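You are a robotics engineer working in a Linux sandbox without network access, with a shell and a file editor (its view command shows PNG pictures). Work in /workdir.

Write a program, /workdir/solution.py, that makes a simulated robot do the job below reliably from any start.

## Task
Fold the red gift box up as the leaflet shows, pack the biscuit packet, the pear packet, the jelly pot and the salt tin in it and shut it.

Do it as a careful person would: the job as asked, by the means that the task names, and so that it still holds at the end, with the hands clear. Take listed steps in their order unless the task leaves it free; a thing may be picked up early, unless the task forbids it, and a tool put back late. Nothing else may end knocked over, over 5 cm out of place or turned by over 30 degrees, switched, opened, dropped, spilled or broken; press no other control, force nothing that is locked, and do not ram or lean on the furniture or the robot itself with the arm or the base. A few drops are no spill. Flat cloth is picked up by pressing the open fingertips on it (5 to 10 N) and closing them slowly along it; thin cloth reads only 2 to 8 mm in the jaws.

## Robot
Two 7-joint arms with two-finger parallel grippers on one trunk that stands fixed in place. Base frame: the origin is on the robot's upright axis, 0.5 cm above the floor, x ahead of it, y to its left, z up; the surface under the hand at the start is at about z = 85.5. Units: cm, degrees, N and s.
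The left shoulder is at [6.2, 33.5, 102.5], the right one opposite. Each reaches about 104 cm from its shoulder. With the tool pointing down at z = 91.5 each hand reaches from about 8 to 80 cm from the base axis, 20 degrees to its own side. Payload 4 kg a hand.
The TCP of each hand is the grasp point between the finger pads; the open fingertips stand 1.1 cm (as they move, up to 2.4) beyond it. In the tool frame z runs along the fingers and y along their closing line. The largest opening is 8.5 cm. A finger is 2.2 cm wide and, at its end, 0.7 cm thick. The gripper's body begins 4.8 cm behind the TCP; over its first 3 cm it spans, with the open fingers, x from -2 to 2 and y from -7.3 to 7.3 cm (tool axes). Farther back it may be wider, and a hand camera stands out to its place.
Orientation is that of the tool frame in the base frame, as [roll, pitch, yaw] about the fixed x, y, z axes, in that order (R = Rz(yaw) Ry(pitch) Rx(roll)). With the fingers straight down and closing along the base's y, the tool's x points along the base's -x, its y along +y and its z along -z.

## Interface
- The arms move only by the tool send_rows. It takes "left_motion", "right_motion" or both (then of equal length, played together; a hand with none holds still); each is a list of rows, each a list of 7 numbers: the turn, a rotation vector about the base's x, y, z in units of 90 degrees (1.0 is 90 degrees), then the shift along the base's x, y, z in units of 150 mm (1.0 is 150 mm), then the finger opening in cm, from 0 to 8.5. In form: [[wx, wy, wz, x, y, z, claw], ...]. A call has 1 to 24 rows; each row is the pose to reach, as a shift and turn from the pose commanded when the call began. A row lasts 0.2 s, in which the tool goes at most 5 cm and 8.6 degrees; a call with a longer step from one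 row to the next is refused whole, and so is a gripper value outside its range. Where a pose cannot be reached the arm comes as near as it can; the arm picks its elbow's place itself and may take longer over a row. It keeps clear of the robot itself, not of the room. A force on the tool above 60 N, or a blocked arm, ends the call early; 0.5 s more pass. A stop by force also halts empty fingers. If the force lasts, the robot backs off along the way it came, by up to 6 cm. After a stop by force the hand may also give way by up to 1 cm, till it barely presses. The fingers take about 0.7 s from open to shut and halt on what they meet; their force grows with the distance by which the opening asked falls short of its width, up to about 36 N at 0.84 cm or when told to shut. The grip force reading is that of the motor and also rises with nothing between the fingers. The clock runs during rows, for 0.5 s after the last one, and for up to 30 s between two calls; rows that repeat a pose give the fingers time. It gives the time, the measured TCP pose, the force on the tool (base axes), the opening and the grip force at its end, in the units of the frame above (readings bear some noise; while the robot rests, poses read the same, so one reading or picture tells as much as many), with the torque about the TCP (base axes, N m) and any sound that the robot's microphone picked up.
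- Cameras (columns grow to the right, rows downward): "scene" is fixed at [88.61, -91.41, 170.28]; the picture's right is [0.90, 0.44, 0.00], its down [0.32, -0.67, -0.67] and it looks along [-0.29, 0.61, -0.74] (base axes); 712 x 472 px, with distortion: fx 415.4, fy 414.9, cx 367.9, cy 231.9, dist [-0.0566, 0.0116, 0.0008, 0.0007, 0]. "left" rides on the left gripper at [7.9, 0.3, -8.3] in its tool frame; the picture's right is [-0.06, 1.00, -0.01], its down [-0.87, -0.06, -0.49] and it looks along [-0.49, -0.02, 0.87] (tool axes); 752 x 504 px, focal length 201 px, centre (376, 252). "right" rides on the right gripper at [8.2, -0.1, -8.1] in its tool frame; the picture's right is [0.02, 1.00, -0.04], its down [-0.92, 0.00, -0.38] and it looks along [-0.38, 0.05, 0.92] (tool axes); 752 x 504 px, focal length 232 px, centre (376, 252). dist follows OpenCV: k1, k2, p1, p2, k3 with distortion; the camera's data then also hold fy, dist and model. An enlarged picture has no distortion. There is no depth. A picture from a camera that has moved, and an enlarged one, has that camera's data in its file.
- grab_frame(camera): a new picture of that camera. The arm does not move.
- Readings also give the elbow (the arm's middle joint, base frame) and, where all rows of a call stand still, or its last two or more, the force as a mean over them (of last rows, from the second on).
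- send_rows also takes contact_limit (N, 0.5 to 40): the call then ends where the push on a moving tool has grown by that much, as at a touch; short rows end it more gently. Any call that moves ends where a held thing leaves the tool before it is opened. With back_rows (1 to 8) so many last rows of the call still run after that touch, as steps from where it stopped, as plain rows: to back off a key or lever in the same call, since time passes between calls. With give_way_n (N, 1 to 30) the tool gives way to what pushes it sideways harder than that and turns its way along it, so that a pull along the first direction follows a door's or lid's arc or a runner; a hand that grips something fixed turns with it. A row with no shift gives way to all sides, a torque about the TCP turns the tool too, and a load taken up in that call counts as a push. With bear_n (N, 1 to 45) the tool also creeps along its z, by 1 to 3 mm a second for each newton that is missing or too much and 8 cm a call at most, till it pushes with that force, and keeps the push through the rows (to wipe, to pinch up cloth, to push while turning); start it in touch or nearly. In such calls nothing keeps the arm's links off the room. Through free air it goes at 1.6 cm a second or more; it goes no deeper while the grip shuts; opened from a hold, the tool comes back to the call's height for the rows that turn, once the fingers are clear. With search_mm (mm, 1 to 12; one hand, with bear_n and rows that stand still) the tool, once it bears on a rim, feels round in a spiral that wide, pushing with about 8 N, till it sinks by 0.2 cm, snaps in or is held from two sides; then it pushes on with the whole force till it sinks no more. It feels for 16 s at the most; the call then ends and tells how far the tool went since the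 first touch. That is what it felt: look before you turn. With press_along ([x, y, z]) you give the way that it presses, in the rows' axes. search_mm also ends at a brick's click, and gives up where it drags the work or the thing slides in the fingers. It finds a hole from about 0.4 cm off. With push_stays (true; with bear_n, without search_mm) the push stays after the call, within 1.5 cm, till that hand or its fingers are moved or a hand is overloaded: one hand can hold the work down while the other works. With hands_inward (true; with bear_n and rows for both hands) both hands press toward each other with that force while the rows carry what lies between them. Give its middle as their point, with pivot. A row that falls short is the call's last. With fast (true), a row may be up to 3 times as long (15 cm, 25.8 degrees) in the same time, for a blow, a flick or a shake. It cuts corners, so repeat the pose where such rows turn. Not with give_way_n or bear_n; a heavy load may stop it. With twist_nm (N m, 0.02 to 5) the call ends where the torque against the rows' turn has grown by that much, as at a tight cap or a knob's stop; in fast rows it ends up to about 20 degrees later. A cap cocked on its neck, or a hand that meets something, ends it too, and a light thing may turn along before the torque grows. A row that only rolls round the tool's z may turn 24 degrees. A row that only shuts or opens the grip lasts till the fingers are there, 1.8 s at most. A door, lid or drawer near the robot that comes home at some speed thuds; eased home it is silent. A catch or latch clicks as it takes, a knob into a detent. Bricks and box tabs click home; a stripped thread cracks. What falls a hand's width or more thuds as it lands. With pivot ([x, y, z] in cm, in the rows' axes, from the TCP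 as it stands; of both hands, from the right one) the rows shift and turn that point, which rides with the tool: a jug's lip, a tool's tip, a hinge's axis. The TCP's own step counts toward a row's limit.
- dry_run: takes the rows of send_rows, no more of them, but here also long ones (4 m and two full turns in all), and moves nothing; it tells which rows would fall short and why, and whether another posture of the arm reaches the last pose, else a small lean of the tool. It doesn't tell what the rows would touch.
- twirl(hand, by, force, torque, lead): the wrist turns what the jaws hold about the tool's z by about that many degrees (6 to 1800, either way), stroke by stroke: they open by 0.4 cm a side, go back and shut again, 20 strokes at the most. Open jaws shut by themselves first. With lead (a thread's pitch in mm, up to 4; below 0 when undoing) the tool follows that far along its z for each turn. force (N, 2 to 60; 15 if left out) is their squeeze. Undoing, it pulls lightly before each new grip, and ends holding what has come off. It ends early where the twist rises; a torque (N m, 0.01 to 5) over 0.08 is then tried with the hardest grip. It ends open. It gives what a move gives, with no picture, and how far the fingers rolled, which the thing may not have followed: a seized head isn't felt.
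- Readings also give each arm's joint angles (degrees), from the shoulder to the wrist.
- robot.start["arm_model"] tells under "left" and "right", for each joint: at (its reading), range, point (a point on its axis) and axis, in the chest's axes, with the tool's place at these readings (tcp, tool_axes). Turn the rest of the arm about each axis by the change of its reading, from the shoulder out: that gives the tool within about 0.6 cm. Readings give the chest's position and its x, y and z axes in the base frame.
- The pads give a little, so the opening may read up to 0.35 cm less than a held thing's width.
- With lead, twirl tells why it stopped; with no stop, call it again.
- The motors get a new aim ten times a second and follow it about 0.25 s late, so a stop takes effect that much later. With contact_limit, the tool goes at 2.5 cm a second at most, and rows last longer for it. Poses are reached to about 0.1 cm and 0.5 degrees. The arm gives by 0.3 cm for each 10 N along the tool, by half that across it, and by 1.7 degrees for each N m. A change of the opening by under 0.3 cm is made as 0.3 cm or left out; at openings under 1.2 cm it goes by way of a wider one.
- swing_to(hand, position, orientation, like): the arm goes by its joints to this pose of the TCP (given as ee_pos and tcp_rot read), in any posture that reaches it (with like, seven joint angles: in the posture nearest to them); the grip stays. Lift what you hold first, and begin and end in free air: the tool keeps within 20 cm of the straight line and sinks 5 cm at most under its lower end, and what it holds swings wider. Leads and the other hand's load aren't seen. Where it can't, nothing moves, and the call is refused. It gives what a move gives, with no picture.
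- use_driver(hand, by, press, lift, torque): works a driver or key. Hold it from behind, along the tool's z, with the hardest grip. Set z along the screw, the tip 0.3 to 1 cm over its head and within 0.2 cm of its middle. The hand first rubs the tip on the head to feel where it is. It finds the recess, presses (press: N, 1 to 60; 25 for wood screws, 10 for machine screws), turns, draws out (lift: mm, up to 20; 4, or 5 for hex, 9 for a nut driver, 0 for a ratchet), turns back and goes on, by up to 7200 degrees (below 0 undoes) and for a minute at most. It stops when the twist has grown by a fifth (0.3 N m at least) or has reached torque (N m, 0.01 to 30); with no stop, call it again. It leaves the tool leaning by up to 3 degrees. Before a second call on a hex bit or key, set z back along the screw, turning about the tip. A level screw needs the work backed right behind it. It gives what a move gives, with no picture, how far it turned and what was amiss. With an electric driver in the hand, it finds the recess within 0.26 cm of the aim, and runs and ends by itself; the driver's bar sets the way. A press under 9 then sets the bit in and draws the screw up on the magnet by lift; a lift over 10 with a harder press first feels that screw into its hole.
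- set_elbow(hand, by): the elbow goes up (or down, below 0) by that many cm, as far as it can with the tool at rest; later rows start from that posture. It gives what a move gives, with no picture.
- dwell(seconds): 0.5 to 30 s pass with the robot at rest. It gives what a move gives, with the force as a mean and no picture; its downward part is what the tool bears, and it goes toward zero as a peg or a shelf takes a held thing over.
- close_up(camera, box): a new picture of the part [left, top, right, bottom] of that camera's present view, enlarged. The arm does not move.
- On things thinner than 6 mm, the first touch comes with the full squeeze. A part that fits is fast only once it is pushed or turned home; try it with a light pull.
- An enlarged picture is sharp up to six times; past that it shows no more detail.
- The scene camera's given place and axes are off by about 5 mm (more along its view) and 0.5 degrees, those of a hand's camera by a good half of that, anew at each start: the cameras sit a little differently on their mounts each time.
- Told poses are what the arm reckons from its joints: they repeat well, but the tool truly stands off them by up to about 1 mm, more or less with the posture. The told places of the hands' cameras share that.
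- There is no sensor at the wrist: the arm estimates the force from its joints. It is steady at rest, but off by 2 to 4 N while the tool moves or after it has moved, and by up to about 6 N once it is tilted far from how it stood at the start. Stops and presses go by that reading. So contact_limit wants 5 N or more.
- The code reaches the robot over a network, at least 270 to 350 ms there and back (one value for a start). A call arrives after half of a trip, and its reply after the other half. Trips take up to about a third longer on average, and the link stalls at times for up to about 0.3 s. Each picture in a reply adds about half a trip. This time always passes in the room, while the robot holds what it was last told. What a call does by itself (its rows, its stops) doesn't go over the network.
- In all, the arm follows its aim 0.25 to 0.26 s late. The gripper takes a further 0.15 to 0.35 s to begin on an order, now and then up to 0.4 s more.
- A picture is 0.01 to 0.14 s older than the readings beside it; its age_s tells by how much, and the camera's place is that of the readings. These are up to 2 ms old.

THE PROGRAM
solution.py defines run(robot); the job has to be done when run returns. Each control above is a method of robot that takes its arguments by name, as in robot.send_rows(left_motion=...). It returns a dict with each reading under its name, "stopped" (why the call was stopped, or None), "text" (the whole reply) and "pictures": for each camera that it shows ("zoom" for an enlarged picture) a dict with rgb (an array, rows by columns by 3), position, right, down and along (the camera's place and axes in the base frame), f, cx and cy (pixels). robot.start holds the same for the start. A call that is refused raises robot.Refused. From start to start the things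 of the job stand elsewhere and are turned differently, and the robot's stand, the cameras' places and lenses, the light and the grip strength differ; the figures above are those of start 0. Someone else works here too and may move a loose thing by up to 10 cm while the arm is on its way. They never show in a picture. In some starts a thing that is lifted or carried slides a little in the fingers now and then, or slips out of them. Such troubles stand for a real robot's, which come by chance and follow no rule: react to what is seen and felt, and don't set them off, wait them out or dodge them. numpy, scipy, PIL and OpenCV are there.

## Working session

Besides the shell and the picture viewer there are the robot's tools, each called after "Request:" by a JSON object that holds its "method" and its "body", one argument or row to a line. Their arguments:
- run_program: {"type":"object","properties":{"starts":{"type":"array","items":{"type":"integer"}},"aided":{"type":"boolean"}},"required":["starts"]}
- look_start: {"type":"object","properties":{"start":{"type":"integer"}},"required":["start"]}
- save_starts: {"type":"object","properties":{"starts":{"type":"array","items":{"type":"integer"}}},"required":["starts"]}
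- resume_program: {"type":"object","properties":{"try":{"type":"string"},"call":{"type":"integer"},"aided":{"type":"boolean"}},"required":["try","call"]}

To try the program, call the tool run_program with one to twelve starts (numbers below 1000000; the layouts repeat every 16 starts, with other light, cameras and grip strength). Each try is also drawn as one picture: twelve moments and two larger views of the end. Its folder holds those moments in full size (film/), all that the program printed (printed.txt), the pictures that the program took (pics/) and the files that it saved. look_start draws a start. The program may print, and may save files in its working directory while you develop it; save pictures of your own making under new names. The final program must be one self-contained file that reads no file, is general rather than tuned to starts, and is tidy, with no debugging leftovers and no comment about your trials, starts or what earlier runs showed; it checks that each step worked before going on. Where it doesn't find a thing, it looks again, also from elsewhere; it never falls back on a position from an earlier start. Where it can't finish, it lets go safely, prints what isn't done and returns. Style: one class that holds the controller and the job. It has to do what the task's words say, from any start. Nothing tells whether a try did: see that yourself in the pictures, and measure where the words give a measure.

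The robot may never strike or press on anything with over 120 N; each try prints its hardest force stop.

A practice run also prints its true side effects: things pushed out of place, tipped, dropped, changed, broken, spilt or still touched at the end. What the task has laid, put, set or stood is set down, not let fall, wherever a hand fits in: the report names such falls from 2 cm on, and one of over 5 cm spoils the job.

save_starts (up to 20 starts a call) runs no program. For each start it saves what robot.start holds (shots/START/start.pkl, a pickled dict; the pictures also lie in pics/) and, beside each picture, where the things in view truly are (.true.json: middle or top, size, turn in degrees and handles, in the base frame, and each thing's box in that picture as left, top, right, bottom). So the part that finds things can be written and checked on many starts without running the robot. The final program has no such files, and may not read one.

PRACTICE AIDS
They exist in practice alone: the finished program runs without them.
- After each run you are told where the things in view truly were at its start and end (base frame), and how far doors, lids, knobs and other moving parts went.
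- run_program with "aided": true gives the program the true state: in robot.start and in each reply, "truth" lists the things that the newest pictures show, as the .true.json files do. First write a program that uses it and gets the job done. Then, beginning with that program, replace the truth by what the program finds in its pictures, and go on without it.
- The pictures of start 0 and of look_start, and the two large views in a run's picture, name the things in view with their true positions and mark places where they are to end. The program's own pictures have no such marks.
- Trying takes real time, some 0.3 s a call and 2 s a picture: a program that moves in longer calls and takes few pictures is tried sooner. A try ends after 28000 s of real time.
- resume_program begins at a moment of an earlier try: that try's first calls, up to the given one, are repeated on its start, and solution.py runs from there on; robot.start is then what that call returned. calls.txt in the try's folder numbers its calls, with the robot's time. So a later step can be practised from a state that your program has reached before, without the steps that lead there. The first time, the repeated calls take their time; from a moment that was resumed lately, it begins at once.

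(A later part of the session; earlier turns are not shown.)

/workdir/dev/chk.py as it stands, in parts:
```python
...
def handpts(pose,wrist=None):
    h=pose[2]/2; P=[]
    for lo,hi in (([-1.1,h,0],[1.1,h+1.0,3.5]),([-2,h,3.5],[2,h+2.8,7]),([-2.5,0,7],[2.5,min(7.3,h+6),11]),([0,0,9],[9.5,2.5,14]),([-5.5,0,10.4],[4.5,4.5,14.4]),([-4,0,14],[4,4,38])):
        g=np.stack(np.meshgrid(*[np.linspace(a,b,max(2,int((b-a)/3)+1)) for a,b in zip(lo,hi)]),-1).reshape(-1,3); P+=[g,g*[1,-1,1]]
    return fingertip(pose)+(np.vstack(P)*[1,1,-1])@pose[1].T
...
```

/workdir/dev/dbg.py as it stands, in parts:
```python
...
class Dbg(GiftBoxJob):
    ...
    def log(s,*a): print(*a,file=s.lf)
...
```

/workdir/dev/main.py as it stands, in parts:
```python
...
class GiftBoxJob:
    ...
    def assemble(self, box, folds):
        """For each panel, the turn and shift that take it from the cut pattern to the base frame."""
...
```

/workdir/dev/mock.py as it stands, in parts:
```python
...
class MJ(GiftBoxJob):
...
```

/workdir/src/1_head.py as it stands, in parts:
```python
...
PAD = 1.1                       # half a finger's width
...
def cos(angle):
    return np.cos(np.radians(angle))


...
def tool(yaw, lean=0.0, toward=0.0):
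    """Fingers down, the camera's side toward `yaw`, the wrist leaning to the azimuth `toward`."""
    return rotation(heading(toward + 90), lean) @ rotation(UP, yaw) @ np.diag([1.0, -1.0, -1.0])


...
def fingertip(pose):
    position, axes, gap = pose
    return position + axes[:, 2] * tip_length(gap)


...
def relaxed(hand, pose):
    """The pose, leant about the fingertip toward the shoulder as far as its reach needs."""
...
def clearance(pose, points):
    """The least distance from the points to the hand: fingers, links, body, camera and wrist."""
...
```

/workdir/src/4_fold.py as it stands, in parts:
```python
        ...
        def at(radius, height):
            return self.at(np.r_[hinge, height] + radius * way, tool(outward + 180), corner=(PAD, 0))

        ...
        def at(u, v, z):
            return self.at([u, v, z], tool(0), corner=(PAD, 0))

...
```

Request:
{"method": "run_program", "body": {
  "starts": [16,19,20,30],
  "aided": true
}}

```text
start 16: the program ran to its end; ended at 416 s after 145 calls; force stops 0; side effects: none; picture: runs/044_start16/film.png
truly, at the start (base frame, cm): red gift box middle [51.0, -11.0, 85.6], turned -90.0 degrees; biscuit packet middle [57.9, 25.7, 88.0], turned 13.0 degrees; red gift box inside top [51.4, -11.0, 85.7], turned -90.0 degrees; pear packet middle [58.0, 16.9, 87.9], turned 37.0 degrees; jelly pot middle [49.5, 16.2, 88.5], turned 45.0 degrees; salt tin middle [47.8, 25.2, 88.0], turned 12.0 degrees; red gift box front wall middle [42.0, -11.0, 85.6], turned to 0.0 degrees (shut 90.0, open 0.0); red gift box left front ear middle [42.2, 1.6, 85.6], turned to -0.0 degrees (shut 90.0, open 0.0); red gift box right front ear middle [42.1, -23.5, 85.6], turned to -0.0 degrees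 (shut 90.0, open 0.0); raclette cheese slice middle [50.0, 45.1, 86.3]; red gift box left outer wall middle [51.1, 2.0, 85.6], turned to 0.0 degrees (shut 90.0, open 0.0); red gift box right outer wall middle [50.9, -24.0, 85.6], turned to 0.0 degrees (shut 90.0, open 0.0); red gift box back wall middle [60.0, -11.1, 85.6], turned to -0.0 degrees (shut 90.0, open 0.0); serving board middle [55.1, 21.7, 86.1], turned -98.0 degrees; cheese plate middle [53.8, 44.7, 85.9], turned 83.0 degrees; red gift box left wall top middle [51.1, 5.1, 85.6], turned to 0.0 degrees (shut 90.0, open 0.0)
truly, at the end (base frame, cm): red gift box middle [50.7, -11.9, 85.6], turned -93.0 degrees; biscuit packet middle [57.9, 25.7, 88.0], turned 13.0 degrees; red gift box inside top [51.1, -11.9, 85.7], turned -93.0 degrees; pear packet middle [58.0, 16.9, 87.9], turned 37.0 degrees; jelly pot middle [49.5, 16.2, 88.5], turned 45.0 degrees; salt tin middle [47.8, 25.2, 88.0], turned 12.0 degrees; red gift box right front ear middle [46.8, -21.6, 88.3], turned to 87.9 degrees (shut 90.0, open 0.0); red gift box right back ear middle [56.5, -22.1, 89.5], turned to 89.3 degrees (shut 90.0, open 0.0); red gift box right outer wall middle [50.0, -24.8, 85.8], turned to 4.5 degrees (shut 90.0, open 0.0); red gift box right wall top middle [49.9, -28.0, 86.1], turned to 0.4 degrees (shut 90.0, open 0.0); red gift box front wall middle [44.7, -11.6, 88.5], turned to 90.8 degrees (shut 90.0, open 0.0); red gift box right inner wall middle [49.7, -31.0, 86.3], turned to -0.0 degrees (shut 90.0, open 0.0); red gift box back wall middle [59.0, -12.3, 87.5], turned to 41.6 degrees (shut 90.0, open 0.0); red gift box right lid wing middle [65.2, -24.1, 93.6], turned to 0.0 degrees (shut 90.0, open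 0.0); red gift box lid middle [65.6, -12.7, 93.4], turned to -0.1 degrees (shut 90.0, open 0.0); red gift box left front ear middle [47.8, -1.1, 88.3], turned to 73.5 degrees (shut 90.0, open 0.0)
truly, parts that move: red gift box front wall turns from 90 (shut) to 0 (open) degrees: 0 at the start, 0 to 154.2 on the way, 90.8 at the end; red gift box left front ear turns from 90 (shut) to 0 (open) degrees: -0 at the start, -46.3 to 155.1 on the way, 73.5 at the end; red gift box right front ear turns from 90 (shut) to 0 (open) degrees: -0 at the start, -46.3 to 149.9 on the way, 87.9 at the end; red gift box left outer wall turns from 90 (shut) to 0 (open) degrees: 0 at the start, -0.3 to 14.4 on the way, 0.1 at the end; red gift box right outer wall turns from 90 (shut) to 0 (open) degrees: 0 at the start, 0 to 19.2 on the way, 4.5 at the end; red gift box back wall turns from 90 (shut) to 0 (open) degrees: -0 at the start, -0 to 91.8 on the way, 41.6 at the end; red gift box left wall top turns from 90 (shut) to 0 (open) degrees: 0 at the start, 0 to 36.5 on the way, 28.2 at the end; red gift box right wall top turns from 90 (shut) to 0 (open) degrees: 0 at the start, 0 to 0.4 on the way, 0.4 at the end
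Stopped: the left side doesn't roll over. Not done: fold its walls, crease its lid, make room for packing, pack the biscuit packet, pack the pear packet, pack the jelly pot, pack the salt tin, shut the box.

start 19: the program ran to its end; ended at 376 s after 126 calls; force stops 0; side effects: none; picture: runs/044_start19/film.png
truly, at the start (base frame, cm): red gift box middle [46.0, -26.4, 85.3], turned -127.0 degrees; biscuit packet middle [48.1, 15.7, 87.7], turned 84.0 degrees; red gift box inside top [46.4, -26.6, 85.4], turned -127.0 degrees; pear packet middle [40.2, 18.8, 87.7], turned -20.0 degrees; jelly pot middle [40.8, 8.8, 88.0], turned 2.0 degrees; salt tin middle [47.2, 7.8, 87.7], turned 45.0 degrees; red gift box front wall middle [38.9, -20.9, 85.3], turned to 0.0 degrees (shut 90.0, open 0.0); serving board middle [44.2, 12.7, 85.8], turned 3.0 degrees; red gift box right front ear middle [31.4, -31.0, 85.3], turned to -0.0 degrees (shut 90.0, open 0.0); red gift box left front ear middle [46.6, -11.0, 85.3], turned to -0.0 degrees (shut 90.0, open 0.0); red gift box right outer wall middle [38.2, -36.7, 85.3], turned to 0.0 degrees (shut 90.0, open 0.0); red gift box left outer wall middle [53.9, -16.0, 85.3], turned to 0.0 degrees (shut 90.0, open 0.0); red gift box back wall middle [53.2, -31.8, 85.3], turned to -0.0 degrees (shut 90.0, open 0.0); red gift box right wall top middle [36.3, -39.2, 85.3], turned to 0.0 degrees (shut 90.0, open 0.0); red gift box left wall top middle [55.8, -13.5, 85.3], turned to 0.0 degrees (shut 90.0, open 0.0); red gift box right back ear middle [45.5, -41.7, 85.3], turned to 0.0 degrees (shut 90.0, open 0.0)
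truly, at the end (base frame, cm): red gift box middle [46.7, -24.5, 89.2], turned -136.0 degrees; biscuit packet middle [48.1, 15.7, 87.7], turned 84.0 degrees; red gift box inside top [47.0, -24.8, 89.0], turned -136.0 degrees; pear packet middle [40.2, 18.8, 87.7], turned -20.0 degrees; jelly pot middle [40.8, 8.8, 88.0], turned 2.0 degrees; salt tin middle [47.2, 7.8, 87.7], turned 45.0 degrees; red gift box right front ear middle [39.0, -30.8, 93.8], turned to 88.8 degrees (shut 90.0, open 0.0); red gift box right outer wall middle [37.5, -33.6, 89.2], turned to 0.5 degrees (shut 90.0, open 0.0); red gift box right back ear middle [44.8, -36.8, 88.1], turned to 86.1 degrees (shut 90.0, open 0.0); red gift box right wall top middle [35.2, -35.8, 89.3], turned to 0.1 degrees (shut 90.0, open 0.0); red gift box front wall middle [44.6, -22.3, 95.5], turned to 85.6 degrees (shut 90.0, open 0.0); red gift box right inner wall middle [33.0, -38.0, 89.3], turned to -0.1 degrees (shut 90.0, open 0.0); red gift box left inner wall middle [60.5, -11.1, 89.3], turned to -0.1 degrees (shut 90.0, open 0.0); juice glass middle [61.8, -0.8, 89.6], turned 78.0 degrees; red gift box left front ear middle [53.1, -17.0, 93.8], turned to 90.2 degrees (shut 90.0, open 0.0); red gift box left wall top middle [58.2, -13.2, 89.3], turned to 0.0 degrees (shut 90.0, open 0.0)
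truly, parts that move: red gift box front wall turns from 90 (shut) to 0 (open) degrees: 0 at the start, 0 to 153.4 on the way, 85.6 at the end; red gift box right front ear turns from 90 (shut) to 0 (open) degrees: -0 at the start, -42.9 to 150.4 on the way, 88.8 at the end; red gift box left front ear turns from 90 (shut) to 0 (open) degrees: -0 at the start, -42.9 to 152.5 on the way, 90.2 at the end; red gift box right outer wall turns from 90 (shut) to 0 (open) degrees: 0 at the start, -0.3 to 8.7 on the way, 0.5 at the end; red gift box left outer wall turns from 90 (shut) to 0 (open) degrees: 0 at the start, -9.3 to 2 on the way, 1.7 at the end; red gift box back wall turns from 90 (shut) to 0 (open) degrees: -0 at the start, -0 to 91.8 on the way, 41.7 at the end; red gift box right wall top turns from 90 (shut) to 0 (open) degrees: 0 at the start, 0 to 0.3 on the way, 0.1 at the end; red gift box left wall top turns from 90 (shut) to 0 (open) degrees: 0 at the start, -4.1 to 0.6 on the way, 0 at the end
Stopped: the left side doesn't roll over. Not done: fold its walls, crease its lid, make room for packing, pack the biscuit packet, pack the pear packet, pack the jelly pot, pack the salt tin, shut the box.

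start 20: the program ran to its end; ended at 483 s after 177 calls; force stops 0; side effects: none; picture: runs/044_start20/film.png
truly, at the start (base frame, cm): red gift box middle [57.2, -29.8, 85.4], turned -92.0 degrees; biscuit packet middle [62.2, 14.5, 87.9], turned -105.0 degrees; red gift box inside top [57.6, -29.8, 85.5], turned -92.0 degrees; pear packet middle [57.5, 5.9, 87.7], turned 65.0 degrees; jelly pot middle [52.7, 18.9, 88.1], turned 28.0 degrees; salt tin middle [52.2, 7.4, 87.7], turned -125.0 degrees; serving board middle [57.0, 11.2, 85.9], turned -102.0 degrees; red gift box front wall middle [48.2, -29.5, 85.4], turned to 0.0 degrees (shut 90.0, open 0.0); red gift box left front ear middle [48.8, -16.9, 85.4], turned to -0.0 degrees (shut 90.0, open 0.0); red gift box left outer wall middle [57.6, -16.8, 85.4], turned to 0.0 degrees (shut 90.0, open 0.0); raclette cheese slice middle [52.0, 38.2, 86.1]; red gift box right front ear middle [47.9, -42.0, 85.4], turned to -0.0 degrees (shut 90.0, open 0.0); red gift box left wall top middle [57.7, -13.7, 85.4], turned to 0.0 degrees (shut 90.0, open 0.0); red gift box left inner wall middle [57.8, -10.6, 85.4], turned to 0.0 degrees (shut 90.0, open 0.0); cheese plate middle [55.8, 37.7, 85.7], turned 83.0 degrees; raclette cheese slice middle [59.6, 37.3, 86.1]
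truly, at the end (base frame, cm): red gift box middle [56.6, -30.3, 85.4], turned -93.0 degrees; biscuit packet middle [62.2, 14.5, 87.9], turned -105.0 degrees; red gift box inside top [57.0, -30.3, 85.5], turned -93.0 degrees; pear packet middle [57.5, 5.9, 87.7], turned 65.0 degrees; jelly pot middle [52.7, 18.9, 88.1], turned 28.0 degrees; salt tin middle [52.2, 7.4, 87.7], turned -125.0 degrees; red gift box right front ear middle [52.7, -40.0, 88.1], turned to 88.3 degrees (shut 90.0, open 0.0); red gift box right back ear middle [62.3, -40.4, 89.2], turned to 90.5 degrees (shut 90.0, open 0.0); red gift box right outer wall middle [55.8, -43.2, 85.6], turned to 4.5 degrees (shut 90.0, open 0.0); red gift box right wall top middle [55.6, -46.3, 85.8], turned to 0.5 degrees (shut 90.0, open 0.0); red gift box front wall middle [50.6, -29.9, 88.2], turned to 91.1 degrees (shut 90.0, open 0.0); red gift box right inner wall middle [55.4, -49.4, 86.1], turned to -0.0 degrees (shut 90.0, open 0.0); red gift box back wall middle [64.8, -30.8, 87.3], turned to 41.7 degrees (shut 90.0, open 0.0); red gift box right lid wing middle [71.0, -42.6, 93.3], turned to 0.0 degrees (shut 90.0, open 0.0); red gift box lid middle [71.5, -31.2, 93.2], turned to -0.1 degrees (shut 90.0, open 0.0); red gift box left front ear middle [53.8, -19.6, 88.1], turned to 76.8 degrees (shut 90.0, open 0.0)
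truly, parts that move: red gift box front wall turns from 90 (shut) to 0 (open) degrees: 0 at the start, 0 to 153.1 on the way, 91.1 at the end; red gift box left front ear turns from 90 (shut) to 0 (open) degrees: -0 at the start, -41.6 to 159.6 on the way, 76.8 at the end; red gift box left outer wall turns from 90 (shut) to 0 (open) degrees: 0 at the start, 0 to 16.1 on the way, 2.7 at the end; red gift box right front ear turns from 90 (shut) to 0 (open) degrees: -0 at the start, -41.6 to 151.8 on the way, 88.3 at the end; red gift box left wall top turns from 90 (shut) to 0 (open) degrees: 0 at the start, 0 to 33.6 on the way, 26.5 at the end; red gift box left inner wall turns from 90 (shut) to 0 (open) degrees: 0 at the start, -1.3 to 13.7 on the way, -0.8 at the end; red gift box right outer wall turns from 90 (shut) to 0 (open) degrees: 0 at the start, 0 to 18.9 on the way, 4.5 at the end; red gift box left back ear turns from 90 (shut) to 0 (open) degrees: 0 at the start, 0 to 151.4 on the way, 88 at the end
Stopped: the left side doesn't roll over. Not done: fold its walls, crease its lid, make room for packing, pack the biscuit packet, pack the pear packet, pack the jelly pot, pack the salt tin, shut the box.

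start 30: the program ran to its end; ended at 408 s after 165 calls; force stops 0; side effects: none; picture: runs/044_start30/film.png
truly, at the start (base frame, cm): red gift box middle [54.8, -33.6, 86.7], turned -114.0 degrees; biscuit packet middle [51.1, 11.8, 89.0], turned 42.0 degrees; red gift box inside top [55.1, -33.8, 86.8], turned -114.0 degrees; pear packet middle [57.1, 8.6, 89.1], turned -123.0 degrees; jelly pot middle [53.1, -0.1, 89.5], turned -129.0 degrees; salt tin middle [45.0, 1.3, 89.2], turned -50.0 degrees; serving board middle [51.9, 4.6, 87.2], turned -20.0 degrees; red gift box front wall middle [46.6, -30.0, 86.7], turned to 0.0 degrees (shut 90.0, open 0.0); red gift box left front ear middle [51.8, -18.6, 86.7], turned to -0.0 degrees (shut 90.0, open 0.0); juice glass middle [73.2, 3.9, 91.0], turned 93.0 degrees; red gift box right front ear middle [41.6, -41.5, 86.7], turned to -0.0 degrees (shut 90.0, open 0.0); raclette cheese slice middle [55.4, 26.6, 87.5]; juice glass middle [71.8, -7.9, 91.0], turned 85.0 degrees; cheese plate middle [51.6, 27.0, 87.1], turned 85.0 degrees; raclette cheese slice middle [47.9, 27.3, 87.5]; raclette pan middle [65.9, 22.9, 87.7], turned -5.0 degrees
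truly, at the end (base frame, cm): red gift box middle [54.1, -34.3, 86.8], turned -106.0 degrees; biscuit packet middle [51.1, 11.8, 89.0], turned 42.0 degrees; red gift box inside top [54.4, -34.4, 86.9], turned -106.0 degrees; pear packet middle [57.1, 8.6, 89.1], turned -123.0 degrees; jelly pot middle [53.1, -0.1, 89.5], turned -129.0 degrees; salt tin middle [45.0, 1.3, 89.2], turned -50.0 degrees; red gift box right front ear middle [47.6, -42.5, 90.0], turned to 93.4 degrees (shut 90.0, open 0.0); red gift box right back ear middle [57.5, -45.4, 90.6], turned to 90.5 degrees (shut 90.0, open 0.0); red gift box right outer wall middle [50.6, -46.8, 87.0], turned to 4.0 degrees (shut 90.0, open 0.0); red gift box right wall top middle [49.7, -49.8, 87.2], turned to 0.0 degrees (shut 90.0, open 0.0); red gift box right inner wall middle [48.9, -52.7, 87.4], turned to -0.0 degrees (shut 90.0, open 0.0); red gift box front wall middle [47.7, -32.5, 89.6], turned to 79.2 degrees (shut 90.0, open 0.0); red gift box right lid wing middle [65.5, -49.3, 94.7], turned to 0.0 degrees (shut 90.0, open 0.0); red gift box back wall middle [62.0, -36.5, 88.7], turned to 41.6 degrees (shut 90.0, open 0.0); red gift box lid middle [68.4, -38.3, 94.6], turned to -0.2 degrees (shut 90.0, open 0.0); red gift box left inner wall middle [57.2, -23.1, 92.9], turned to 53.2 degrees (shut 90.0, open 0.0)
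truly, parts that move: red gift box front wall turns from 90 (shut) to 0 (open) degrees: 0 at the start, 0 to 133.6 on the way, 79.2 at the end; red gift box left front ear turns from 90 (shut) to 0 (open) degrees: -0 at the start, -60.4 to 146.4 on the way, 87 at the end; red gift box right front ear turns from 90 (shut) to 0 (open) degrees: -0 at the start, -0 to 160.2 on the way, 93.4 at the end; red gift box left outer wall turns from 90 (shut) to 0 (open) degrees: 0 at the start, 0 to 90.4 on the way, 46.1 at the end; red gift box left wall top turns from 90 (shut) to 0 (open) degrees: 0 at the start, 0 to 90.1 on the way, 49.5 at the end; red gift box right outer wall turns from 90 (shut) to 0 (open) degrees: 0 at the start, 0 to 19.4 on the way, 4 at the end; red gift box left inner wall turns from 90 (shut) to 0 (open) degrees: 0 at the start, 0 to 121.9 on the way, 53.2 at the end; red gift box right wall top turns from 90 (shut) to 0 (open) degrees: 0 at the start, 0 to 0 on the way, 0 at the end
Stopped: the left side doesn't lock. Not done: fold its walls, crease its lid, make room for packing, pack the biscuit packet, pack the pear packet, pack the jelly pot, pack the salt tin, shut the box.
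```

```bash
cd /workdir && ls -l --time-style=full-iso runs/044_*/log.txt | awk '{print $7,$9}'; cat > lg <<'EOF'
#!/bin/bash
# ./lg RUNDIRPREFIX from to
awk -v a=$2 -v b=$3 '{ if ($1 ~ /^[0-9]+$/) n=$1; if (n>=a && n<=b) print }' /workdir/runs/$1*/log.txt | sed -e "s/ J\[[^]]*\]/${J:+&}/; s/_run_module_as_main.//" | grep -Ev '^[0-9]+ [a-z_/]*( box[^ ]*)?$' | cut -c1-${W:-170}
EOF
chmod +x lg; ./lg 044_start16 0 25 | grep -E "FIT|SURVEY"; ./lg 044_start16 84 112
```

```text
23:16:25.843787224 runs/044_start16/log.txt
23:14:50.697877644 runs/044_start19/log.txt
23:19:26.974070596 runs/044_start20/log.txt
23:18:28.736985427 runs/044_start30/log.txt
FIT [208, 175, 178, 263, 235, 224]
SURVEY [ 51.  -11.1  -0.1] [-0.04, 0.06, 0.11] dz -0.04 {'left': [-0.07, -0.23, -0.16, 0.25, -0.13, -0.39, 0.08], 'right': [-0.13, -0.13, 0.03, 0.06, 0.31, -0.36, -0.15]}
84 sweep_ear/crease l[2.9,6.6,2.7] F[-1,-1,-1] g0.0 D51 LBE=152
86 sweep_ear/crease l[3.7,13.6,9.1] F[-1,-2,-1] g0.0 D43 LFE=74 LBE=94
LOOK [-0.06, -0.01, -0.17] moved [0.0, 0.0, -0.2] [('LBE', 90, 93.5)]
88 raise_side/travel l[-0.4,23.1,11.2] F[0,-2,0] g0.0 D48
89 raise_side/ease r[4.1,-9.9,1.0] F[0,2,5] g0.2 D30 BW=90
90 raise_side r[4.1,-10.2,1.0] F[-1,3,4] g0.2 D27 RO=19 box[-0.1,-0.5,-0.2]t19
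91 raise_side l[-0.4,20.3,3.1] F[-1,-1,0] g0.0 D45 box[-0.1,-0.5,-0.2]t19
92 raise_side r[4.1,-10.0,1.0] F[-3,0,7] g0.2 D30 LO=14 RO=5 LT=15 LI=14
93 raise_side/press r[4.0,-10.0,1.0] F[-3,0,16] g0.2 D30
94 raise_side/crease l[-0.4,11.1,4.6] F[-1,-1,0] g0.0 D49 LFE=75 LO=-0 RO=3 LT=27 LBE=90 LI=-1
96 raise_side/crease l[-0.4,21.6,8.4] F[-1,-2,0] g0.0 D47
97 roll_side/travel l[1.3,22.5,7.8] F[-3,-2,1] g4.22 D42
LOOK [-0.24, -0.04, -0.14] moved [0.1, 0.0, -0.0] [('LO', 46, None)]
99 roll_side l[1.5,13.1,8.7] F[0,-1,-1] g4.22 D43
100 roll_side l[1.5,8.2,5.0] F[-1,-2,-1] g4.22 D44
101 roll_side l[1.1,8.1,2.7] F[-2,-2,0] g4.22 D52
102 roll_side l[1.1,8.6,2.2] F[-1,-1,1] g3.4 D51
103 roll_side l[1.1,8.9,2.2] F[-1,-2,0] g2.58 D51 LFE=74
104 roll_side l[1.1,9.4,2.3] F[-1,-1,-1] g1.8 D51
105 roll_side l[1.1,9.7,2.2] F[-1,-1,0] g1.19 D51
106 roll_side l[1.0,9.9,2.2] F[-3,-2,0] g0.24 D50
107 let_go/grip l[1.2,9.9,2.3] F[-1,-1,0] g2.48 D51 LFE=69
108 roll_side/let_go l[-0.4,9.9,12.0] F[-1,0,-1] g2.48 D53 LFE=73
109 raise_side/travel l[-0.4,23.1,11.1] F[-1,-2,0] g0.0 D48
110 raise_side/ease r[4.1,-9.9,1.0] F[-2,1,3] g0.2 D30
111 raise_side r[4.1,-10.2,1.0] F[-1,1,3] g0.2 D27 RO=19 box[-0.1,-0.5,-0.2]t19
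112 raise_side l[-0.4,20.3,3.1] F[0,-1,1] g0.0 D45 box[-0.1,-0.5,-0.2]t19
```

```bash
cd /workdir && J=1 W=200 ./lg 044_start19 66 100; echo; W=150 ./lg 044_start30 14 62
```

```text
66 raise_back/grip r[7.0,-9.9,2.7] F[0,0,0] g0.19 D55 J[2,42,30,84,-24,87,-3]
67 let_go/ease l[-0.9,4.0,0.8] F[-2,0,10] g0.0 D67 J[36,59,-2,51,-36,72,-79]
68 raise_back/let_go l[-1.1,6.4,9.5] F[-2,-2,4] g0.0 D69 J[34,55,-1,43,-34,84,-85]
69 park/travel l[-7.8,23.3,15.7] F[0,-2,2] g0.0 D56 J[16,27,-19,82,-8,53,29]
70 park/travel l[-8.0,23.9,16.0] F[-1,0,1] g0.0 D56 J[15,26,-20,82,-7,52,33]
71 raise_back r[4.5,-9.7,2.3] F[2,-2,9] g0.19 D27 J[69,22,68,141,8,6,-51] BW=90 RBE=89 box[0.3,0.2,-0.6]t0
72 raise_back/press r[4.4,-9.7,2.2] F[1,-4,34] g0.19 D27 J[70,23,69,142,7,4,-51] BW=92 box[0.3,0.2,-0.6]t0
LOOK [0.27, 0.02, 0.89] moved [0.2, 0.2, -1.5] [('BW', 89, 91.8)]
74 sweep_ear/travel l[-12.1,13.3,10.1] F[0,-1,1] g0.0 D54 J[37,28,-1,87,-18,54,-51] box[0.3,0.0,0.9]t0
75 sweep_ear/crease l[-1.6,10.0,2.5] F[-1,1,1] g0.0 D61 J[41,46,0,68,-18,53,-54] LFE=106 box[0.3,0.0,0.9]t0
76 sweep_ear/crease l[-2.9,6.5,2.5] F[0,0,2] g0.0 D60 J[44,44,0,71,-18,51,-57] FW=83 LFE=152 box[0.3,0.0,0.9]t0
78 sweep_ear/crease l[-3.7,13.6,8.9] F[0,0,2] g0.0 D61 J[37,40,0,68,-17,60,-52] LFE=90 box[0.3,0.0,0.9]t0
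LOOK [0.03, 0.0, 0.3] moved [0.2, -0.1, 0.6] [('LFE', 90, 90.3)]
80 travel l[0.0,18.8,9.9] F[-3,-1,4] g0.0 D62 J[8,51,-28,64,-25,60,24]
81 travel l[0.0,19.1,10.0] F[-2,-1,3] g0.0 D62 J[7,52,-28,63,-26,61,24]
82 sweep_ear/travel l[6.6,18.6,8.3] F[-1,-1,3] g0.0 D68 J[14,61,-26,43,-23,68,19]
83 sweep_ear/travel l[6.6,18.3,8.3] F[-2,-1,3] g0.0 D68 J[14,61,-26,44,-23,68,19]
84 sweep_ear/crease l[2.6,12.5,2.6] F[0,1,3] g0.0 D59 J[28,47,-10,74,-30,40,-25] LBE=70
85 sweep_ear/crease l[2.9,6.5,2.5] F[0,0,2] g0.0 D63 J[58,49,22,64,-30,50,-102] LBE=151
87 sweep_ear/crease l[3.7,13.5,9.0] F[-1,0,3] g0.0 D62 J[25,47,-12,65,-29,52,-15] LFE=73 LBE=98
LOOK [-0.04, 0.05, 0.09] moved [0.0, -0.1, 0.2] [('LBE', 89, 97.1)]
89 raise_side/travel l[-0.4,23.0,11.1] F[-2,0,2] g0.0 D67 J[16,52,-32,46,4,77,94] FW=88
90 raise_side/ease r[4.3,-9.8,2.7] F[0,-1,3] g0.19 D28 J[70,21,69,140,8,8,-50] BW=88 box[0.0,0.1,0.1]t2
91 raise_side r[4.4,-10.0,2.8] F[-1,-1,3] g0.19 D25 J[60,14,64,145,9,-1,-49] RO=8 box[0.1,0.2,0.1]t9 !right hand out of reach,..e arm can: row 6 (row 6: joint 4 at its end (1 is at the shoulder); shor
92 raise_side l[-0.4,20.2,3.1] F[0,0,2] g0.0 D65 J[16,54,-32,57,5,64,93] LO=-9 LT=-4 LI=-4 box[0.2,0.1,-0.9]t9
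93 raise_side r[4.5,-9.0,2.8] F[0,-4,9] g0.56 D32 J[72,28,68,133,7,18,-52] RO=1 LO=2 LT=0 RBE=93 LI=-0 box[0.3,0.8,0.1]t2
94 raise_side/press r[4.3,-9.1,2.2] F[0,-4,10] g0.64 D31 J[71,28,67,134,7,16,-52] RBE=90 box[0.2,1.0,-0.9]t0
95 raise_side/crease l[-0.3,11.1,4.8] F[2,0,5] g0.0 D65 J[25,52,-31,58,6,62,85] LFE=82 LBE=90 box[0.2,1.1,-0.9]t0
97 raise_side/crease l[-0.4,21.5,8.3] F[-1,1,1] g0.0 D66 J[16,52,-32,51,5,72,93] BW=92 box[0.2,1.1,-0.9]t0
98 roll_side/travel l[1.3,22.4,7.9] F[-1,1,2] g4.19 D61 J[18,45,-16,67,-15,52,20] box[0.2,1.1,-0.9]t0
LOOK [0.08, 0.07, 0.05] moved [0.7, 0.8, -1.0] [('LO', 1, None)]
100 raise_side/travel l[-0.4,23.0,11.0] F[-1,0,2] g0.0 D68 J[15,52,-33,46,5,77,93] LID=-2 box[0.2,1.1,-0.9]t0

14 measure_blank/travel l[-4.1,12.1,17.0] F[1,-1,0] g0.0 D65 box[-0.1,0.4,-0.3]t0
16 measure_blank/travel l[3.0,8.0,14.0] F[0,0,-1] g0.0 D70 box[-0.1,0.4,-0.3]t0
18 measure_blank/travel l[4.5,5.5,10.0] F[1,-2,-1] g0.0 D70 box[-0.1,0.4,-0.3]t0
FIT [222, 198, 197, 266, 226, 188]
SURVEY [ 54.8 -33.8 -23.9] [-0.08, 0.14, -0.15] dz -0.01 {'left': [0.13, 0.03, -0.15, 0.08, -0.17, -0.09, -0.05], 'right': [-0.12, 0.05, 0.2, -0.18, 0
20 pin/travel l[4.6,4.6,8.4] F[2,0,-1] g0.0 D70
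21 pin/travel l[4.4,4.6,8.0] F[2,-1,0] g0.0 D70
22 pin l[4.4,4.6,1.1] F[3,-1,1] g0.0 D70
23 pin/press l[4.4,4.6,1.0] F[7,-2,14] g0.0 D68
LOOK [-0.04, 0.08, -0.13] moved [-0.0, 0.1, -0.0] []
26 pry/travel r[-13.7,5.5,8.0] F[0,0,-1] g0.0 D47
27 raise_front/pry r[-13.1,5.6,0.1] F[-17,0,11] g0.0 D44
28 raise_front/pry r[-13.0,5.6,0.1] F[-20,-1,12] g0.0 D44
29 raise_front/pry r[-11.7,5.6,3.8] F[-12,1,7] g0.0 D47 FW=41
30 raise_front r[-12.5,5.5,3.4] F[0,-1,0] g0.0 D46 FW=37
31 raise_front/crease r[-3.2,-1.9,3.1] F[-14,-6,22] g0.0 D49 FW=134 LFE=-60 box[0.9,-0.1,7.9]t0
33 raise_front/crease r[-11.1,-1.8,9.0] F[-1,-1,0] g0.0 D46 FW=83 LFE=-31 box[1.0,-0.1,7.9]t0
LOOK [0.73, 0.11, 2.09] moved [0.2, -0.4, 5.8] [('FW', 91, 82.8)]
35 sweep_ear/travel r[-10.5,-11.0,10.5] F[0,0,0] g0.0 D46 box[0.7,0.1,2.1]t0
36 sweep_ear/crease r[-1.5,-10.2,2.6] F[0,0,0] g0.0 D50 FW=85 RFE=110 box[0.6,0.1,2.1]t0
37 sweep_ear/crease r[-2.9,-6.6,2.5] F[1,0,1] g0.0 D49 FW=83 RFE=160 box[0.6,0.1,2.1]t0
39 sweep_ear/crease r[-3.9,-13.9,8.9] F[1,1,0] g0.0 D50 RFE=95 box[0.6,0.1,2.1]t0
LOOK [0.01, 0.13, -0.24] moved [0.6, -0.2, 2.3] [('RFE', 90, 94.8)]
41 pry/travel r[8.2,-17.4,8.0] F[0,-1,2] g0.0 D62
42 raise_right_back_ear/pry r[8.3,-16.6,0.0] F[-1,-9,6] g0.0 D59
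43 raise_right_back_ear/pry r[8.3,-16.6,0.1] F[-2,-11,6] g0.0 D59
44 raise_right_back_ear/pry r[8.2,-14.6,3.6] F[1,1,0] g0.0 D60 RBE=50
45 raise_right_back_ear/crease r[8.2,-6.9,2.2] F[0,0,-1] g0.0 D60 RBE=153
47 raise_right_back_ear/crease r[8.2,-15.1,9.0] F[-1,-1,0] g0.0 D62 RBE=90
LOOK [-0.04, 0.01, -0.36] moved [0.1, 0.1, 0.1] [('RBE', 90, 90.5)]
49 let_go/ease l[4.1,4.6,1.0] F[3,2,20] g0.0 D68
50 let_go l[2.7,7.6,7.2] F[1,-1,-2] g0.0 D68 LFE=-26 box[-0.6,-0.2,0.6]t0
51 pin/travel l[-1.0,4.1,8.1] F[2,-1,-1] g0.0 D70 box[-0.6,-0.2,0.6]t0
52 pin l[-1.0,4.0,1.1] F[0,0,-1] g0.0 D69 box[-0.6,-0.2,0.6]t0
53 pin/press l[-1.1,4.1,0.9] F[3,-2,9] g0.0 D68 box[-0.6,-0.2,0.6]t0
LOOK [-0.0, -0.08, 0.04] moved [-0.6, 0.1, 0.6] []
56 raise_back/travel r[9.9,-9.9,7.3] F[0,-1,-1] g6.01 D71
57 raise_back r[8.4,-9.9,2.5] F[1,-1,0] g6.01 D68
58 raise_back/grip r[8.3,-9.9,1.9] F[1,-1,0] g0.21 D68
59 raise_back r[5.7,-9.9,3.0] F[3,-1,1] g0.21 D33 BW=54
61 raise_back r[7.0,-10.0,2.6] F[-4,-2,1] g0.23 D52 BW=22 box[-0.3,0.0,-1.0]t0
62 raise_back/grip r[7.0,-9.9,3.2] F[-2,0,-1] g6.03 D52 box[-0.3,0.0,-1.0]t0
```

```bash
cd /workdir && W=150 ./lg 044_start30 63 142
```

```text
63 raise_back r[6.0,-9.9,8.1] F[-1,0,0] g6.03 D53 box[-0.3,0.0,-1.0]t0
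LOOK [-0.09, 0.15, -0.21] moved [-0.3, -0.0, -0.7] [('BW', 22, 22.1)]
66 raise_back/travel r[9.1,-9.8,7.9] F[0,0,-2] g6.03 D71
67 raise_back r[7.5,-9.9,3.1] F[-1,0,1] g6.03 D68
68 raise_back/grip r[7.3,-9.8,2.5] F[-1,0,1] g0.21 D68
69 raise_back r[4.6,-9.8,2.5] F[2,3,1] g0.21 D31 BW=80
71 raise_back r[6.2,-9.9,2.8] F[-3,-1,2] g0.21 D56 BW=40 box[-0.2,0.1,-1.2]t0
72 raise_back/grip r[6.4,-9.9,3.4] F[-1,-1,0] g6.01 D56 box[-0.2,0.1,-1.2]t0
73 raise_back r[6.2,-9.9,8.4] F[0,0,-1] g6.01 D58 box[-0.2,0.1,-1.2]t0
LOOK [-0.04, 0.2, -0.42] moved [-0.2, -0.0, -0.8] [('BW', 38, 38.7)]
76 raise_back/travel r[7.5,-9.8,8.3] F[1,-2,0] g6.01 D64
77 raise_back r[6.6,-9.8,3.3] F[0,0,1] g6.01 D62
78 raise_back/grip r[6.5,-9.8,2.7] F[0,1,0] g0.21 D62
79 let_go/ease l[-0.4,4.4,0.9] F[-1,0,11] g0.0 D68
80 raise_back/let_go l[-0.8,7.2,8.6] F[1,-2,0] g0.0 D69
81 park/travel l[-8.1,24.0,16.0] F[0,-1,0] g0.0 D58 FW=79
82 raise_back r[4.3,-9.9,2.3] F[1,0,2] g0.21 D31 BW=90 box[-0.2,-0.2,1.6]t0
83 raise_back/press r[4.1,-9.9,1.5] F[0,0,20] g0.21 D30 LFE=-20 BW=92 box[-0.3,-0.2,1.6]t0
LOOK [-0.15, 0.02, 0.16] moved [-0.3, -0.2, 1.4] [('BW', 91, 91.8)]
85 sweep_ear/travel l[-12.2,13.5,10.1] F[0,0,-1] g0.0 D60
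86 sweep_ear/crease l[-1.7,10.0,2.6] F[0,1,0] g0.0 D67 LFE=103
87 sweep_ear/crease l[-2.9,6.6,2.6] F[1,1,0] g0.0 D68 LFE=146
88 crease/wait RO=2
89 sweep_ear/crease l[-3.8,13.7,9.0] F[0,-1,-2] g0.0 D66 LFE=87
LOOK [-0.02, -0.03, 0.32] moved [-0.1, 0.1, -0.2] [('LFE', 90, 86.7)]
91 travel l[-0.0,19.0,10.0] F[0,-1,-1] g0.0 D58 box[-0.3,0.1,0.3]t0
92 sweep_ear/travel l[6.6,18.4,8.2] F[0,0,-2] g0.0 D64 box[-0.3,0.1,0.3]t0
93 sweep_ear/crease l[2.5,12.6,2.5] F[0,0,-1] g0.0 D62 RO=0 LBE=67 box[-0.3,0.1,0.3]t0
94 sweep_ear/crease l[2.8,6.5,2.5] F[-1,1,-1] g0.0 D69 LBE=153 box[-0.3,0.1,0.3]t0
96 sweep_ear/crease l[3.7,13.7,9.0] F[-1,-2,-1] g0.0 D63 LFE=70 LBE=97 box[-0.3,0.1,0.3]t0
LOOK [-0.16, 0.13, 0.13] moved [-0.1, 0.0, 0.2] [('LBE', 90, 97.1)]
98 raise_side/travel l[-0.5,23.1,11.1] F[1,-1,0] g0.0 D66 FW=76
99 raise_side/ease r[3.8,-9.7,1.0] F[-3,2,10] g0.21 D30
100 raise_side r[3.8,-10.0,1.0] F[-4,3,14] g0.21 D30 RO=19 box[-0.1,-0.5,0.1]t19
101 raise_side l[-0.4,20.3,3.1] F[1,-1,0] g0.0 D64 box[-0.1,-0.5,0.1]t19
102 raise_side r[3.8,-9.8,1.0] F[-2,-1,11] g0.21 D30 LO=23 LT=8 RO=6 LI=8
103 raise_side/press r[3.8,-9.8,1.0] F[-2,-1,16] g0.21 D30
104 raise_side/crease l[-0.4,11.2,4.6] F[0,3,0] g0.0 D68 LFE=90 LO=90 LT=1 LI=1 LBE=91
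106 raise_side/crease l[-0.5,21.5,8.3] F[0,-2,-1] g0.0 D66
107 roll_side/travel l[1.3,22.4,7.7] F[0,-1,-2] g4.24 D60
LOOK [0.15, 0.08, 0.75] moved [-0.3, 0.0, -0.6] [('LO', 52, None)]
109 roll_side l[1.5,13.0,8.7] F[1,1,-2] g4.24 D62 LFE=88 LO=86 LT=3
110 roll_side l[1.5,8.2,5.2] F[1,2,3] g4.29 D63 LFE=95 LO=90 LT=45 LI=54
111 roll_side l[1.1,8.1,3.0] F[0,-1,7] g4.21/1.9 D71 LFE=90 LT=28 LI=106
112 roll_side l[1.0,8.4,2.6] F[-2,-2,7] g3.59/4.4 D70 LT=31 LI=111
113 roll_side l[1.0,8.8,2.5] F[-2,-3,5] g2.83/7.4 D70 LT=35 LI=115
114 roll_side l[1.0,9.2,2.4] F[-1,-3,3] g2.08/6.9 D70 LT=42 LI=118
115 roll_side l[1.0,9.5,2.3] F[-1,-4,2] g1.4/6.9 D70 LT=48 LI=121
116 roll_side l[1.0,9.9,2.2] F[-1,-3,0] g0.68 D69 LT=57
117 let_go/grip l[1.0,9.9,2.2] F[0,-2,0] g2.52 D69 LT=47
118 roll_side/let_go l[-0.6,9.9,11.9] F[-2,0,-1] g2.47 D71 LT=40 RO=4 LI=109 LW=-3
LOOK [0.02, -0.15, -0.12] moved [-0.1, 0.3, 0.2] []
120 seat_tabs/travel l[0.9,9.8,8.8] F[-1,-1,-1] g0.0 D69 LO=88 LI=106 box[0.0,-0.2,-0.1]t0
121 seat_tabs/grip l[0.9,9.8,8.8] F[-1,-1,-1] g0.0 D69 LI=104 box[0.0,-0.2,-0.1]t0
122 seat_tabs l[1.0,9.8,6.8] F[-2,0,0] g0.0 D68 LI=102 box[0.0,-0.2,-0.1]t0
123 seat_tabs/press l[0.9,9.9,6.8] F[-1,-1,7] g0.0 D68 LT=47 LI=85 LW=-1 box[0.0,-0.2,-0.1]t0
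124 seat_tabs/wait LO=87 LT=49 LI=81 box[0.0,-0.2,-0.1]t0
125 seat_tabs/ease l[1.0,9.9,6.8] F[0,-1,6] g0.0 D68 box[0.0,-0.2,-0.1]t0
126 seat_tabs/press l[0.9,10.0,6.7] F[1,-2,13] g0.0 D67 LT=59 LI=66 box[0.0,-0.2,-0.1]t0
127 seat_tabs/wait LO=84 LT=67 LI=56 box[0.0,-0.2,-0.1]t0
128 seat_tabs/ease l[0.9,10.1,6.6] F[1,-1,9] g0.0 D67 LI=55 box[0.0,-0.2,-0.1]t0
129 seat_tabs/press l[0.9,10.1,6.5] F[3,-1,19] g0.0 D66 LT=84 LI=26 box[0.0,-0.2,-0.1]t0
130 seat_tabs/wait LO=83 LT=90 LI=15 box[0.0,-0.2,-0.1]t0
131 seat_tabs/ease l[0.9,10.2,6.5] F[4,-1,14] g0.0 D67 box[0.0,-0.2,-0.1]t0
132 seat_tabs/let_go l[-1.6,10.3,14.3] F[-2,0,-2] g0.0 D69 LT=50 LI=43 box[0.0,-0.2,-0.1]t0
LOOK [0.01, 0.06, -0.22] moved [-0.0, -0.3, 0.1] []
134 seat_tabs/travel l[1.0,9.8,8.9] F[-2,0,0] g0.0 D69 LFE=87 LO=51
135 seat_tabs/grip l[1.0,9.8,8.9] F[-2,0,0] g0.0 D69
136 seat_tabs l[0.9,9.8,6.8] F[-2,0,0] g0.0 D69 LT=55 LI=61
137 seat_tabs/press l[0.8,9.9,6.5] F[1,-2,5] g0.0 D68 LO=49 LI=63
139 seat_tabs/ease l[0.8,9.9,6.5] F[1,-1,6] g0.0 D68
140 seat_tabs/press l[0.8,10.0,6.5] F[2,-2,13] g0.0 D67
142 seat_tabs/ease l[0.8,10.0,6.5] F[1,-2,8] g0.0 D68
```

```bash
cd /workdir && for s in 16 19 20; do W=150 ./lg 044_start$s 19 36 | grep -E "pin|raise_front|LOOK"; ./lg 044_start$s 36 75 | grep -E "press|ease|BW="; echo; done
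```

```text
20 pin/travel l[4.5,4.6,8.2] F[-2,-2,0] g0.0 D57
21 pin l[4.4,4.6,1.1] F[-1,-3,0] g0.0 D55
22 pin/press l[4.3,4.7,0.8] F[0,-4,17] g0.0 D54
LOOK [0.04, 0.01, 0.23] moved [-0.1, 0.0, -0.1] []
26 raise_front/pry r[-13.0,5.5,0.0] F[-16,0,9] g0.0 D46
27 raise_front/pry r[-13.0,5.5,0.1] F[-19,-1,11] g0.0 D46
28 raise_front/pry r[-11.6,5.5,3.8] F[-13,-1,4] g0.0 D48 FW=40
29 raise_front r[-12.5,5.5,3.4] F[0,1,-1] g0.0 D47 FW=37
30 raise_front/crease r[-3.3,-1.9,2.6] F[-12,-1,9] g0.0 D50 FW=149 LFE=-20 RFE=-20
32 raise_front/crease r[-11.1,-1.8,9.0] F[-2,0,0] g0.0 D47 FW=91 LFE=-23 RFE=-23
LOOK [-0.11, 0.03, 0.1] moved [0.2, -0.0, 0.1] [('FW', 91, 91.3)]
36 sweep_ear/crease r[-2.9,-6.7,2.6] F[-1,-1,-1] g0.0 D49 FW=86 RFE=150
38 sweep_ear/crease r[-3.8,-13.8,9.0] F[-1,1,0] g0.0 D49 RFE=88
44 raise_right_back_ear/crease r[8.2,-7.0,2.3] F[0,0,0] g0.0 D58 RBE=152
46 raise_right_back_ear/crease r[8.2,-15.1,9.0] F[-1,1,-1] g0.0 D59 RBE=91
48 let_go/ease l[4.6,4.7,0.8] F[-1,-1,16] g0.0 D54
52 pin/press l[-1.0,4.1,0.8] F[0,-2,13] g0.0 D49
58 raise_back r[5.6,-9.9,2.9] F[1,0,2] g0.2 D33 BW=58
60 raise_back r[6.8,-10.0,2.7] F[-5,-1,3] g0.24 D51 BW=26 box[-0.2,0.0,-1.7]t0
68 let_go/ease l[-1.1,4.0,0.8] F[-1,-1,9] g0.0 D49
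71 raise_back r[4.3,-9.9,2.3] F[-2,-2,4] g0.2 D31 BW=89 RBE=89 box[0.0,0.1,-1.5]t0
72 raise_back/press r[4.1,-9.9,1.1] F[-2,-2,20] g0.2 D30 FW=89 RO=2 BW=92 box[0.1,0.1,-1.5]t1
75 sweep_ear/crease l[-1.5,10.0,2.7] F[-1,-2,-1] g0.0 D48 LFE=104

20 pin/travel l[4.5,4.7,8.2] F[-2,0,2] g0.0 D71
21 pin l[4.5,4.7,1.1] F[-2,-1,3] g0.0 D69
22 pin/press l[4.4,4.7,0.9] F[2,0,16] g0.0 D68
LOOK [0.07, 0.1, 0.03] moved [-0.1, 0.1, -0.0] []
26 raise_front/pry r[-12.8,5.5,0.0] F[-12,-1,10] g0.0 D41
27 raise_front/pry r[-12.8,5.5,0.1] F[-21,-1,12] g0.0 D42
28 raise_front/pry r[-11.4,5.5,3.8] F[-12,-2,8] g0.0 D44 FW=41 box[0.2,0.1,0.0]t0
29 raise_front r[-12.6,5.5,3.4] F[0,-1,1] g0.0 D43 FW=36 box[0.2,0.1,0.0]t0
30 raise_front/crease r[-3.3,-1.7,2.5] F[-9,-1,11] g0.0 D41 FW=148 RFE=-18 LFE=-18 box[0.2,0.1,0.0]t0
32 raise_front/crease r[-11.0,-1.7,8.9] F[-2,-1,1] g0.0 D41 FW=91 RFE=-21 LFE=-21 box[0.2,0.1,0.0]t0
LOOK [0.02, 0.11, -0.34] moved [0.1, -0.1, 0.4] [('FW', 90, 90.8)]
36 sweep_ear/crease r[-2.9,-6.5,2.5] F[0,-1,0] g0.0 D39 FW=87 RFE=150
38 sweep_ear/crease r[-3.8,-13.8,9.0] F[-1,0,1] g0.0 D38 RFE=89
43 raise_right_back_ear/crease r[8.2,-6.9,2.2] F[-1,0,1] g0.0 D46 RBE=154
45 raise_right_back_ear/crease r[8.3,-15.1,9.0] F[0,0,0] g0.0 D46 RBE=91
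47 let_go/ease l[4.4,4.8,0.9] F[0,1,20] g0.0 D69
51 pin/press l[-1.2,4.1,0.8] F[0,0,13] g0.0 D66
57 raise_back r[5.3,-9.8,2.9] F[0,-3,9] g0.19 D28 BW=66
59 raise_back r[6.8,-9.8,2.9] F[-2,-2,6] g0.19 D45 BW=33
65 raise_back r[7.2,-9.8,3.2] F[0,1,0] g5.95 D55 BW=31
67 let_go/ease l[-0.9,4.0,0.8] F[-2,0,10] g0.0 D67
71 raise_back r[4.5,-9.7,2.3] F[2,-2,9] g0.19 D27 BW=90 RBE=89 box[0.3,0.2,-0.6]t0
72 raise_back/press r[4.4,-9.7,2.2] F[1,-4,34] g0.19 D27 BW=92 box[0.3,0.2,-0.6]t0
75 sweep_ear/crease l[-1.6,10.0,2.5] F[-1,1,1] g0.0 D61 LFE=106 box[0.3,0.0,0.9]t0

44 pin/press l[4.4,4.6,0.8] F[2,-3,12] g0.0 D68
52 raise_front/crease r[-3.3,-1.8,2.6] F[-10,1,7] g0.0 D51 FW=148 LFE=-19 RFE=-19
53 crease/wait FW=153 LFE=-42 RFE=-42
54 raise_front/crease r[-11.0,-1.8,8.9] F[-2,2,-3] g0.0 D47 FW=91 LFE=-20 RFE=-20
57 sweep_ear/crease r[-1.5,-10.1,2.5] F[-2,2,0] g0.0 D53 RFE=107
58 sweep_ear/crease r[-2.9,-6.5,2.5] F[-2,1,-1] g0.0 D52 FW=85 RFE=152
60 sweep_ear/crease r[-3.9,-13.8,8.9] F[0,0,-1] g0.0 D54 RFE=89
66 raise_right_back_ear/crease r[8.2,-7.0,2.2] F[-2,1,-1] g0.0 D62 RBE=154 box[0.3,0.0,-0.8]t0
68 raise_right_back_ear/crease r[8.2,-15.1,8.9] F[-1,1,-2] g0.0 D65 RBE=91 box[0.3,0.0,-0.8]t0
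70 let_go/ease l[4.4,4.7,0.8] F[-2,0,18] g0.0 D69
74 pin/press l[-1.2,4.2,0.8] F[0,-2,10] g0.0 D64 box[-0.1,0.2,-0.4]t0
```

```bash
cd /workdir && grep -hE "FIT|SURVEY" runs/044_start20/log.txt runs/044_start19/log.txt | cut -c1-100; cd dev; cat > pin.py <<'EOF'
from chk import *
J=[MJ(n) for n in range(16)]
for j in J: j.box=j.tb
def pts(j):
    P=[]
    for a in range(90,156,8):
        pl=j.assemble(j.box,{**j.folds,'front':a})
        P+=[j.edges[n][0]@pl[n][0].T+pl[n][1] for n in ('front','left front ear')]
    return np.vstack(P)
E=[pts(j) for j in J]
def ev(u,v,yaw,lean,tw,vc):
    out=[]
    for n in (0,3,4,11,13,14):
        j=J[n]; p=relaxed('left',j.at([u,v,0.3],tool(yaw,lean,tw),corner=(PAD*cos(yaw-tw),0)))
        R=np.vstack([handpts(j.at(q,tool(0),corner=(PAD,0))) for q in ([-7,v,3.4],[-1.85,vc,2.1],[-2.7,vc,3.4])])
        hp=handpts(p); hp=hp[np.linalg.norm(hp-fingertip(p),axis=1)>5]
        out.append((clearance(p,E[n]),clearance(p,R),hp[:,2].min()-j.table,np.degrees(np.arccos(-p[1][2,2]))))
    return np.array(out)
for c in [(4.5,5.5,90,35,90,-1.8),(5.3,8.5,90,35,90,0),(5.3,8.5,60,35,90,0),(5.3,8.5,30,35,90,0),(5.3,8.5,0,35,90,0),(5.3,8.5,30,25,90,0),(5.3,8.5,45,30,90,-1.8),(5.3,8.5,90,25,90,-1.8),(5.3,8.5,120,35,90,-1.8),(5.3,8.5,70,35,80,-1.8)]:
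    o=ev(*c); print(c,'ear',o[:,0].round(1),'hand',o[:,1].round(1),'z',o[:,2].min().round(1),'lean',o[:,3].max().round())
EOF
python3 pin.py
```

```text
FIT [211, 165, 58, 230, 201, 191]
FIT [209, 138, 123, 228, 206, 192]
SURVEY [ 57.2 -29.8  -1.8] [-0.07, -0.0, -0.22] dz -0.04 {'left': [0.06, 0.02, -0.37, -0.05, -0.03, 
FIT [198, 153, 180, 261, 216, 190]
SURVEY [ 46.  -26.4 -37. ] [0.02, 0.01, 0.01] dz -0.12 {'left': [-0.15, -0.07, -0.43, 0.19, 0.01, 0.
(4.5, 5.5, 90, 35, 90, -1.8) ear [ 0.3 -0.3  0.3  0.3  0.3 -1.7] hand [-0.9 -1.1 -0.9 -0.9 -0.9  0.4] z -0.2 lean 48.0
(5.3, 8.5, 90, 35, 90, 0) ear [ 0.9  0.1  0.9  0.9  0.9 -1.1] hand [-0.6 -1.  -0.6 -0.6 -0.6  0.4] z -0.1 lean 48.0
(5.3, 8.5, 60, 35, 90, 0) ear [ 0.9  0.1  0.9  0.9  0.9 -0.9] hand [-0.3 -0.6 -0.3 -0.3 -0.3 -0.6] z 1.0 lean 46.0
(5.3, 8.5, 30, 35, 90, 0) ear [1.7 1.4 1.7 1.7 1.7 1. ] hand [-0.2 -0.9 -0.2 -0.2 -0.2  0.2] z 0.8 lean 46.0
(5.3, 8.5, 0, 35, 90, 0) ear [3.8 2.7 3.8 3.8 3.8 1.6] hand [0.4 0.3 0.4 0.4 0.4 0. ] z 0.5 lean 46.0
(5.3, 8.5, 30, 25, 90, 0) ear [1.8 1.2 1.6 1.8 1.8 0.8] hand [-1.2 -1.9 -1.5 -1.2 -1.2 -0.9] z 2.3 lean 37.0
(5.3, 8.5, 45, 30, 90, -1.8) ear [ 1.   0.4  1.   1.   1.  -0.4] hand [-0.8 -1.5 -0.8 -0.8 -0.8 -0.4] z 1.5 lean 42.0
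(5.3, 8.5, 90, 25, 90, -1.8) ear [ 1.2  0.3  0.9  1.2  1.2 -0.9] hand [-0.6 -2.  -1.2 -0.6 -0.6 -1.6] z 1.9 lean 39.0
(5.3, 8.5, 120, 35, 90, -1.8) ear [ 2.   0.9  2.   2.   2.  -0.4] hand [ 0.3 -0.1  0.3  0.3  0.3 -0.1] z -0.3 lean 48.0
(5.3, 8.5, 70, 35, 80, -1.8) ear [ 1.8 -0.   1.4  1.8  1.8 -1. ] hand [-0.4 -0.5 -0.  -0.4 -0.4  0.2] z 0.6 lean 49.0
```

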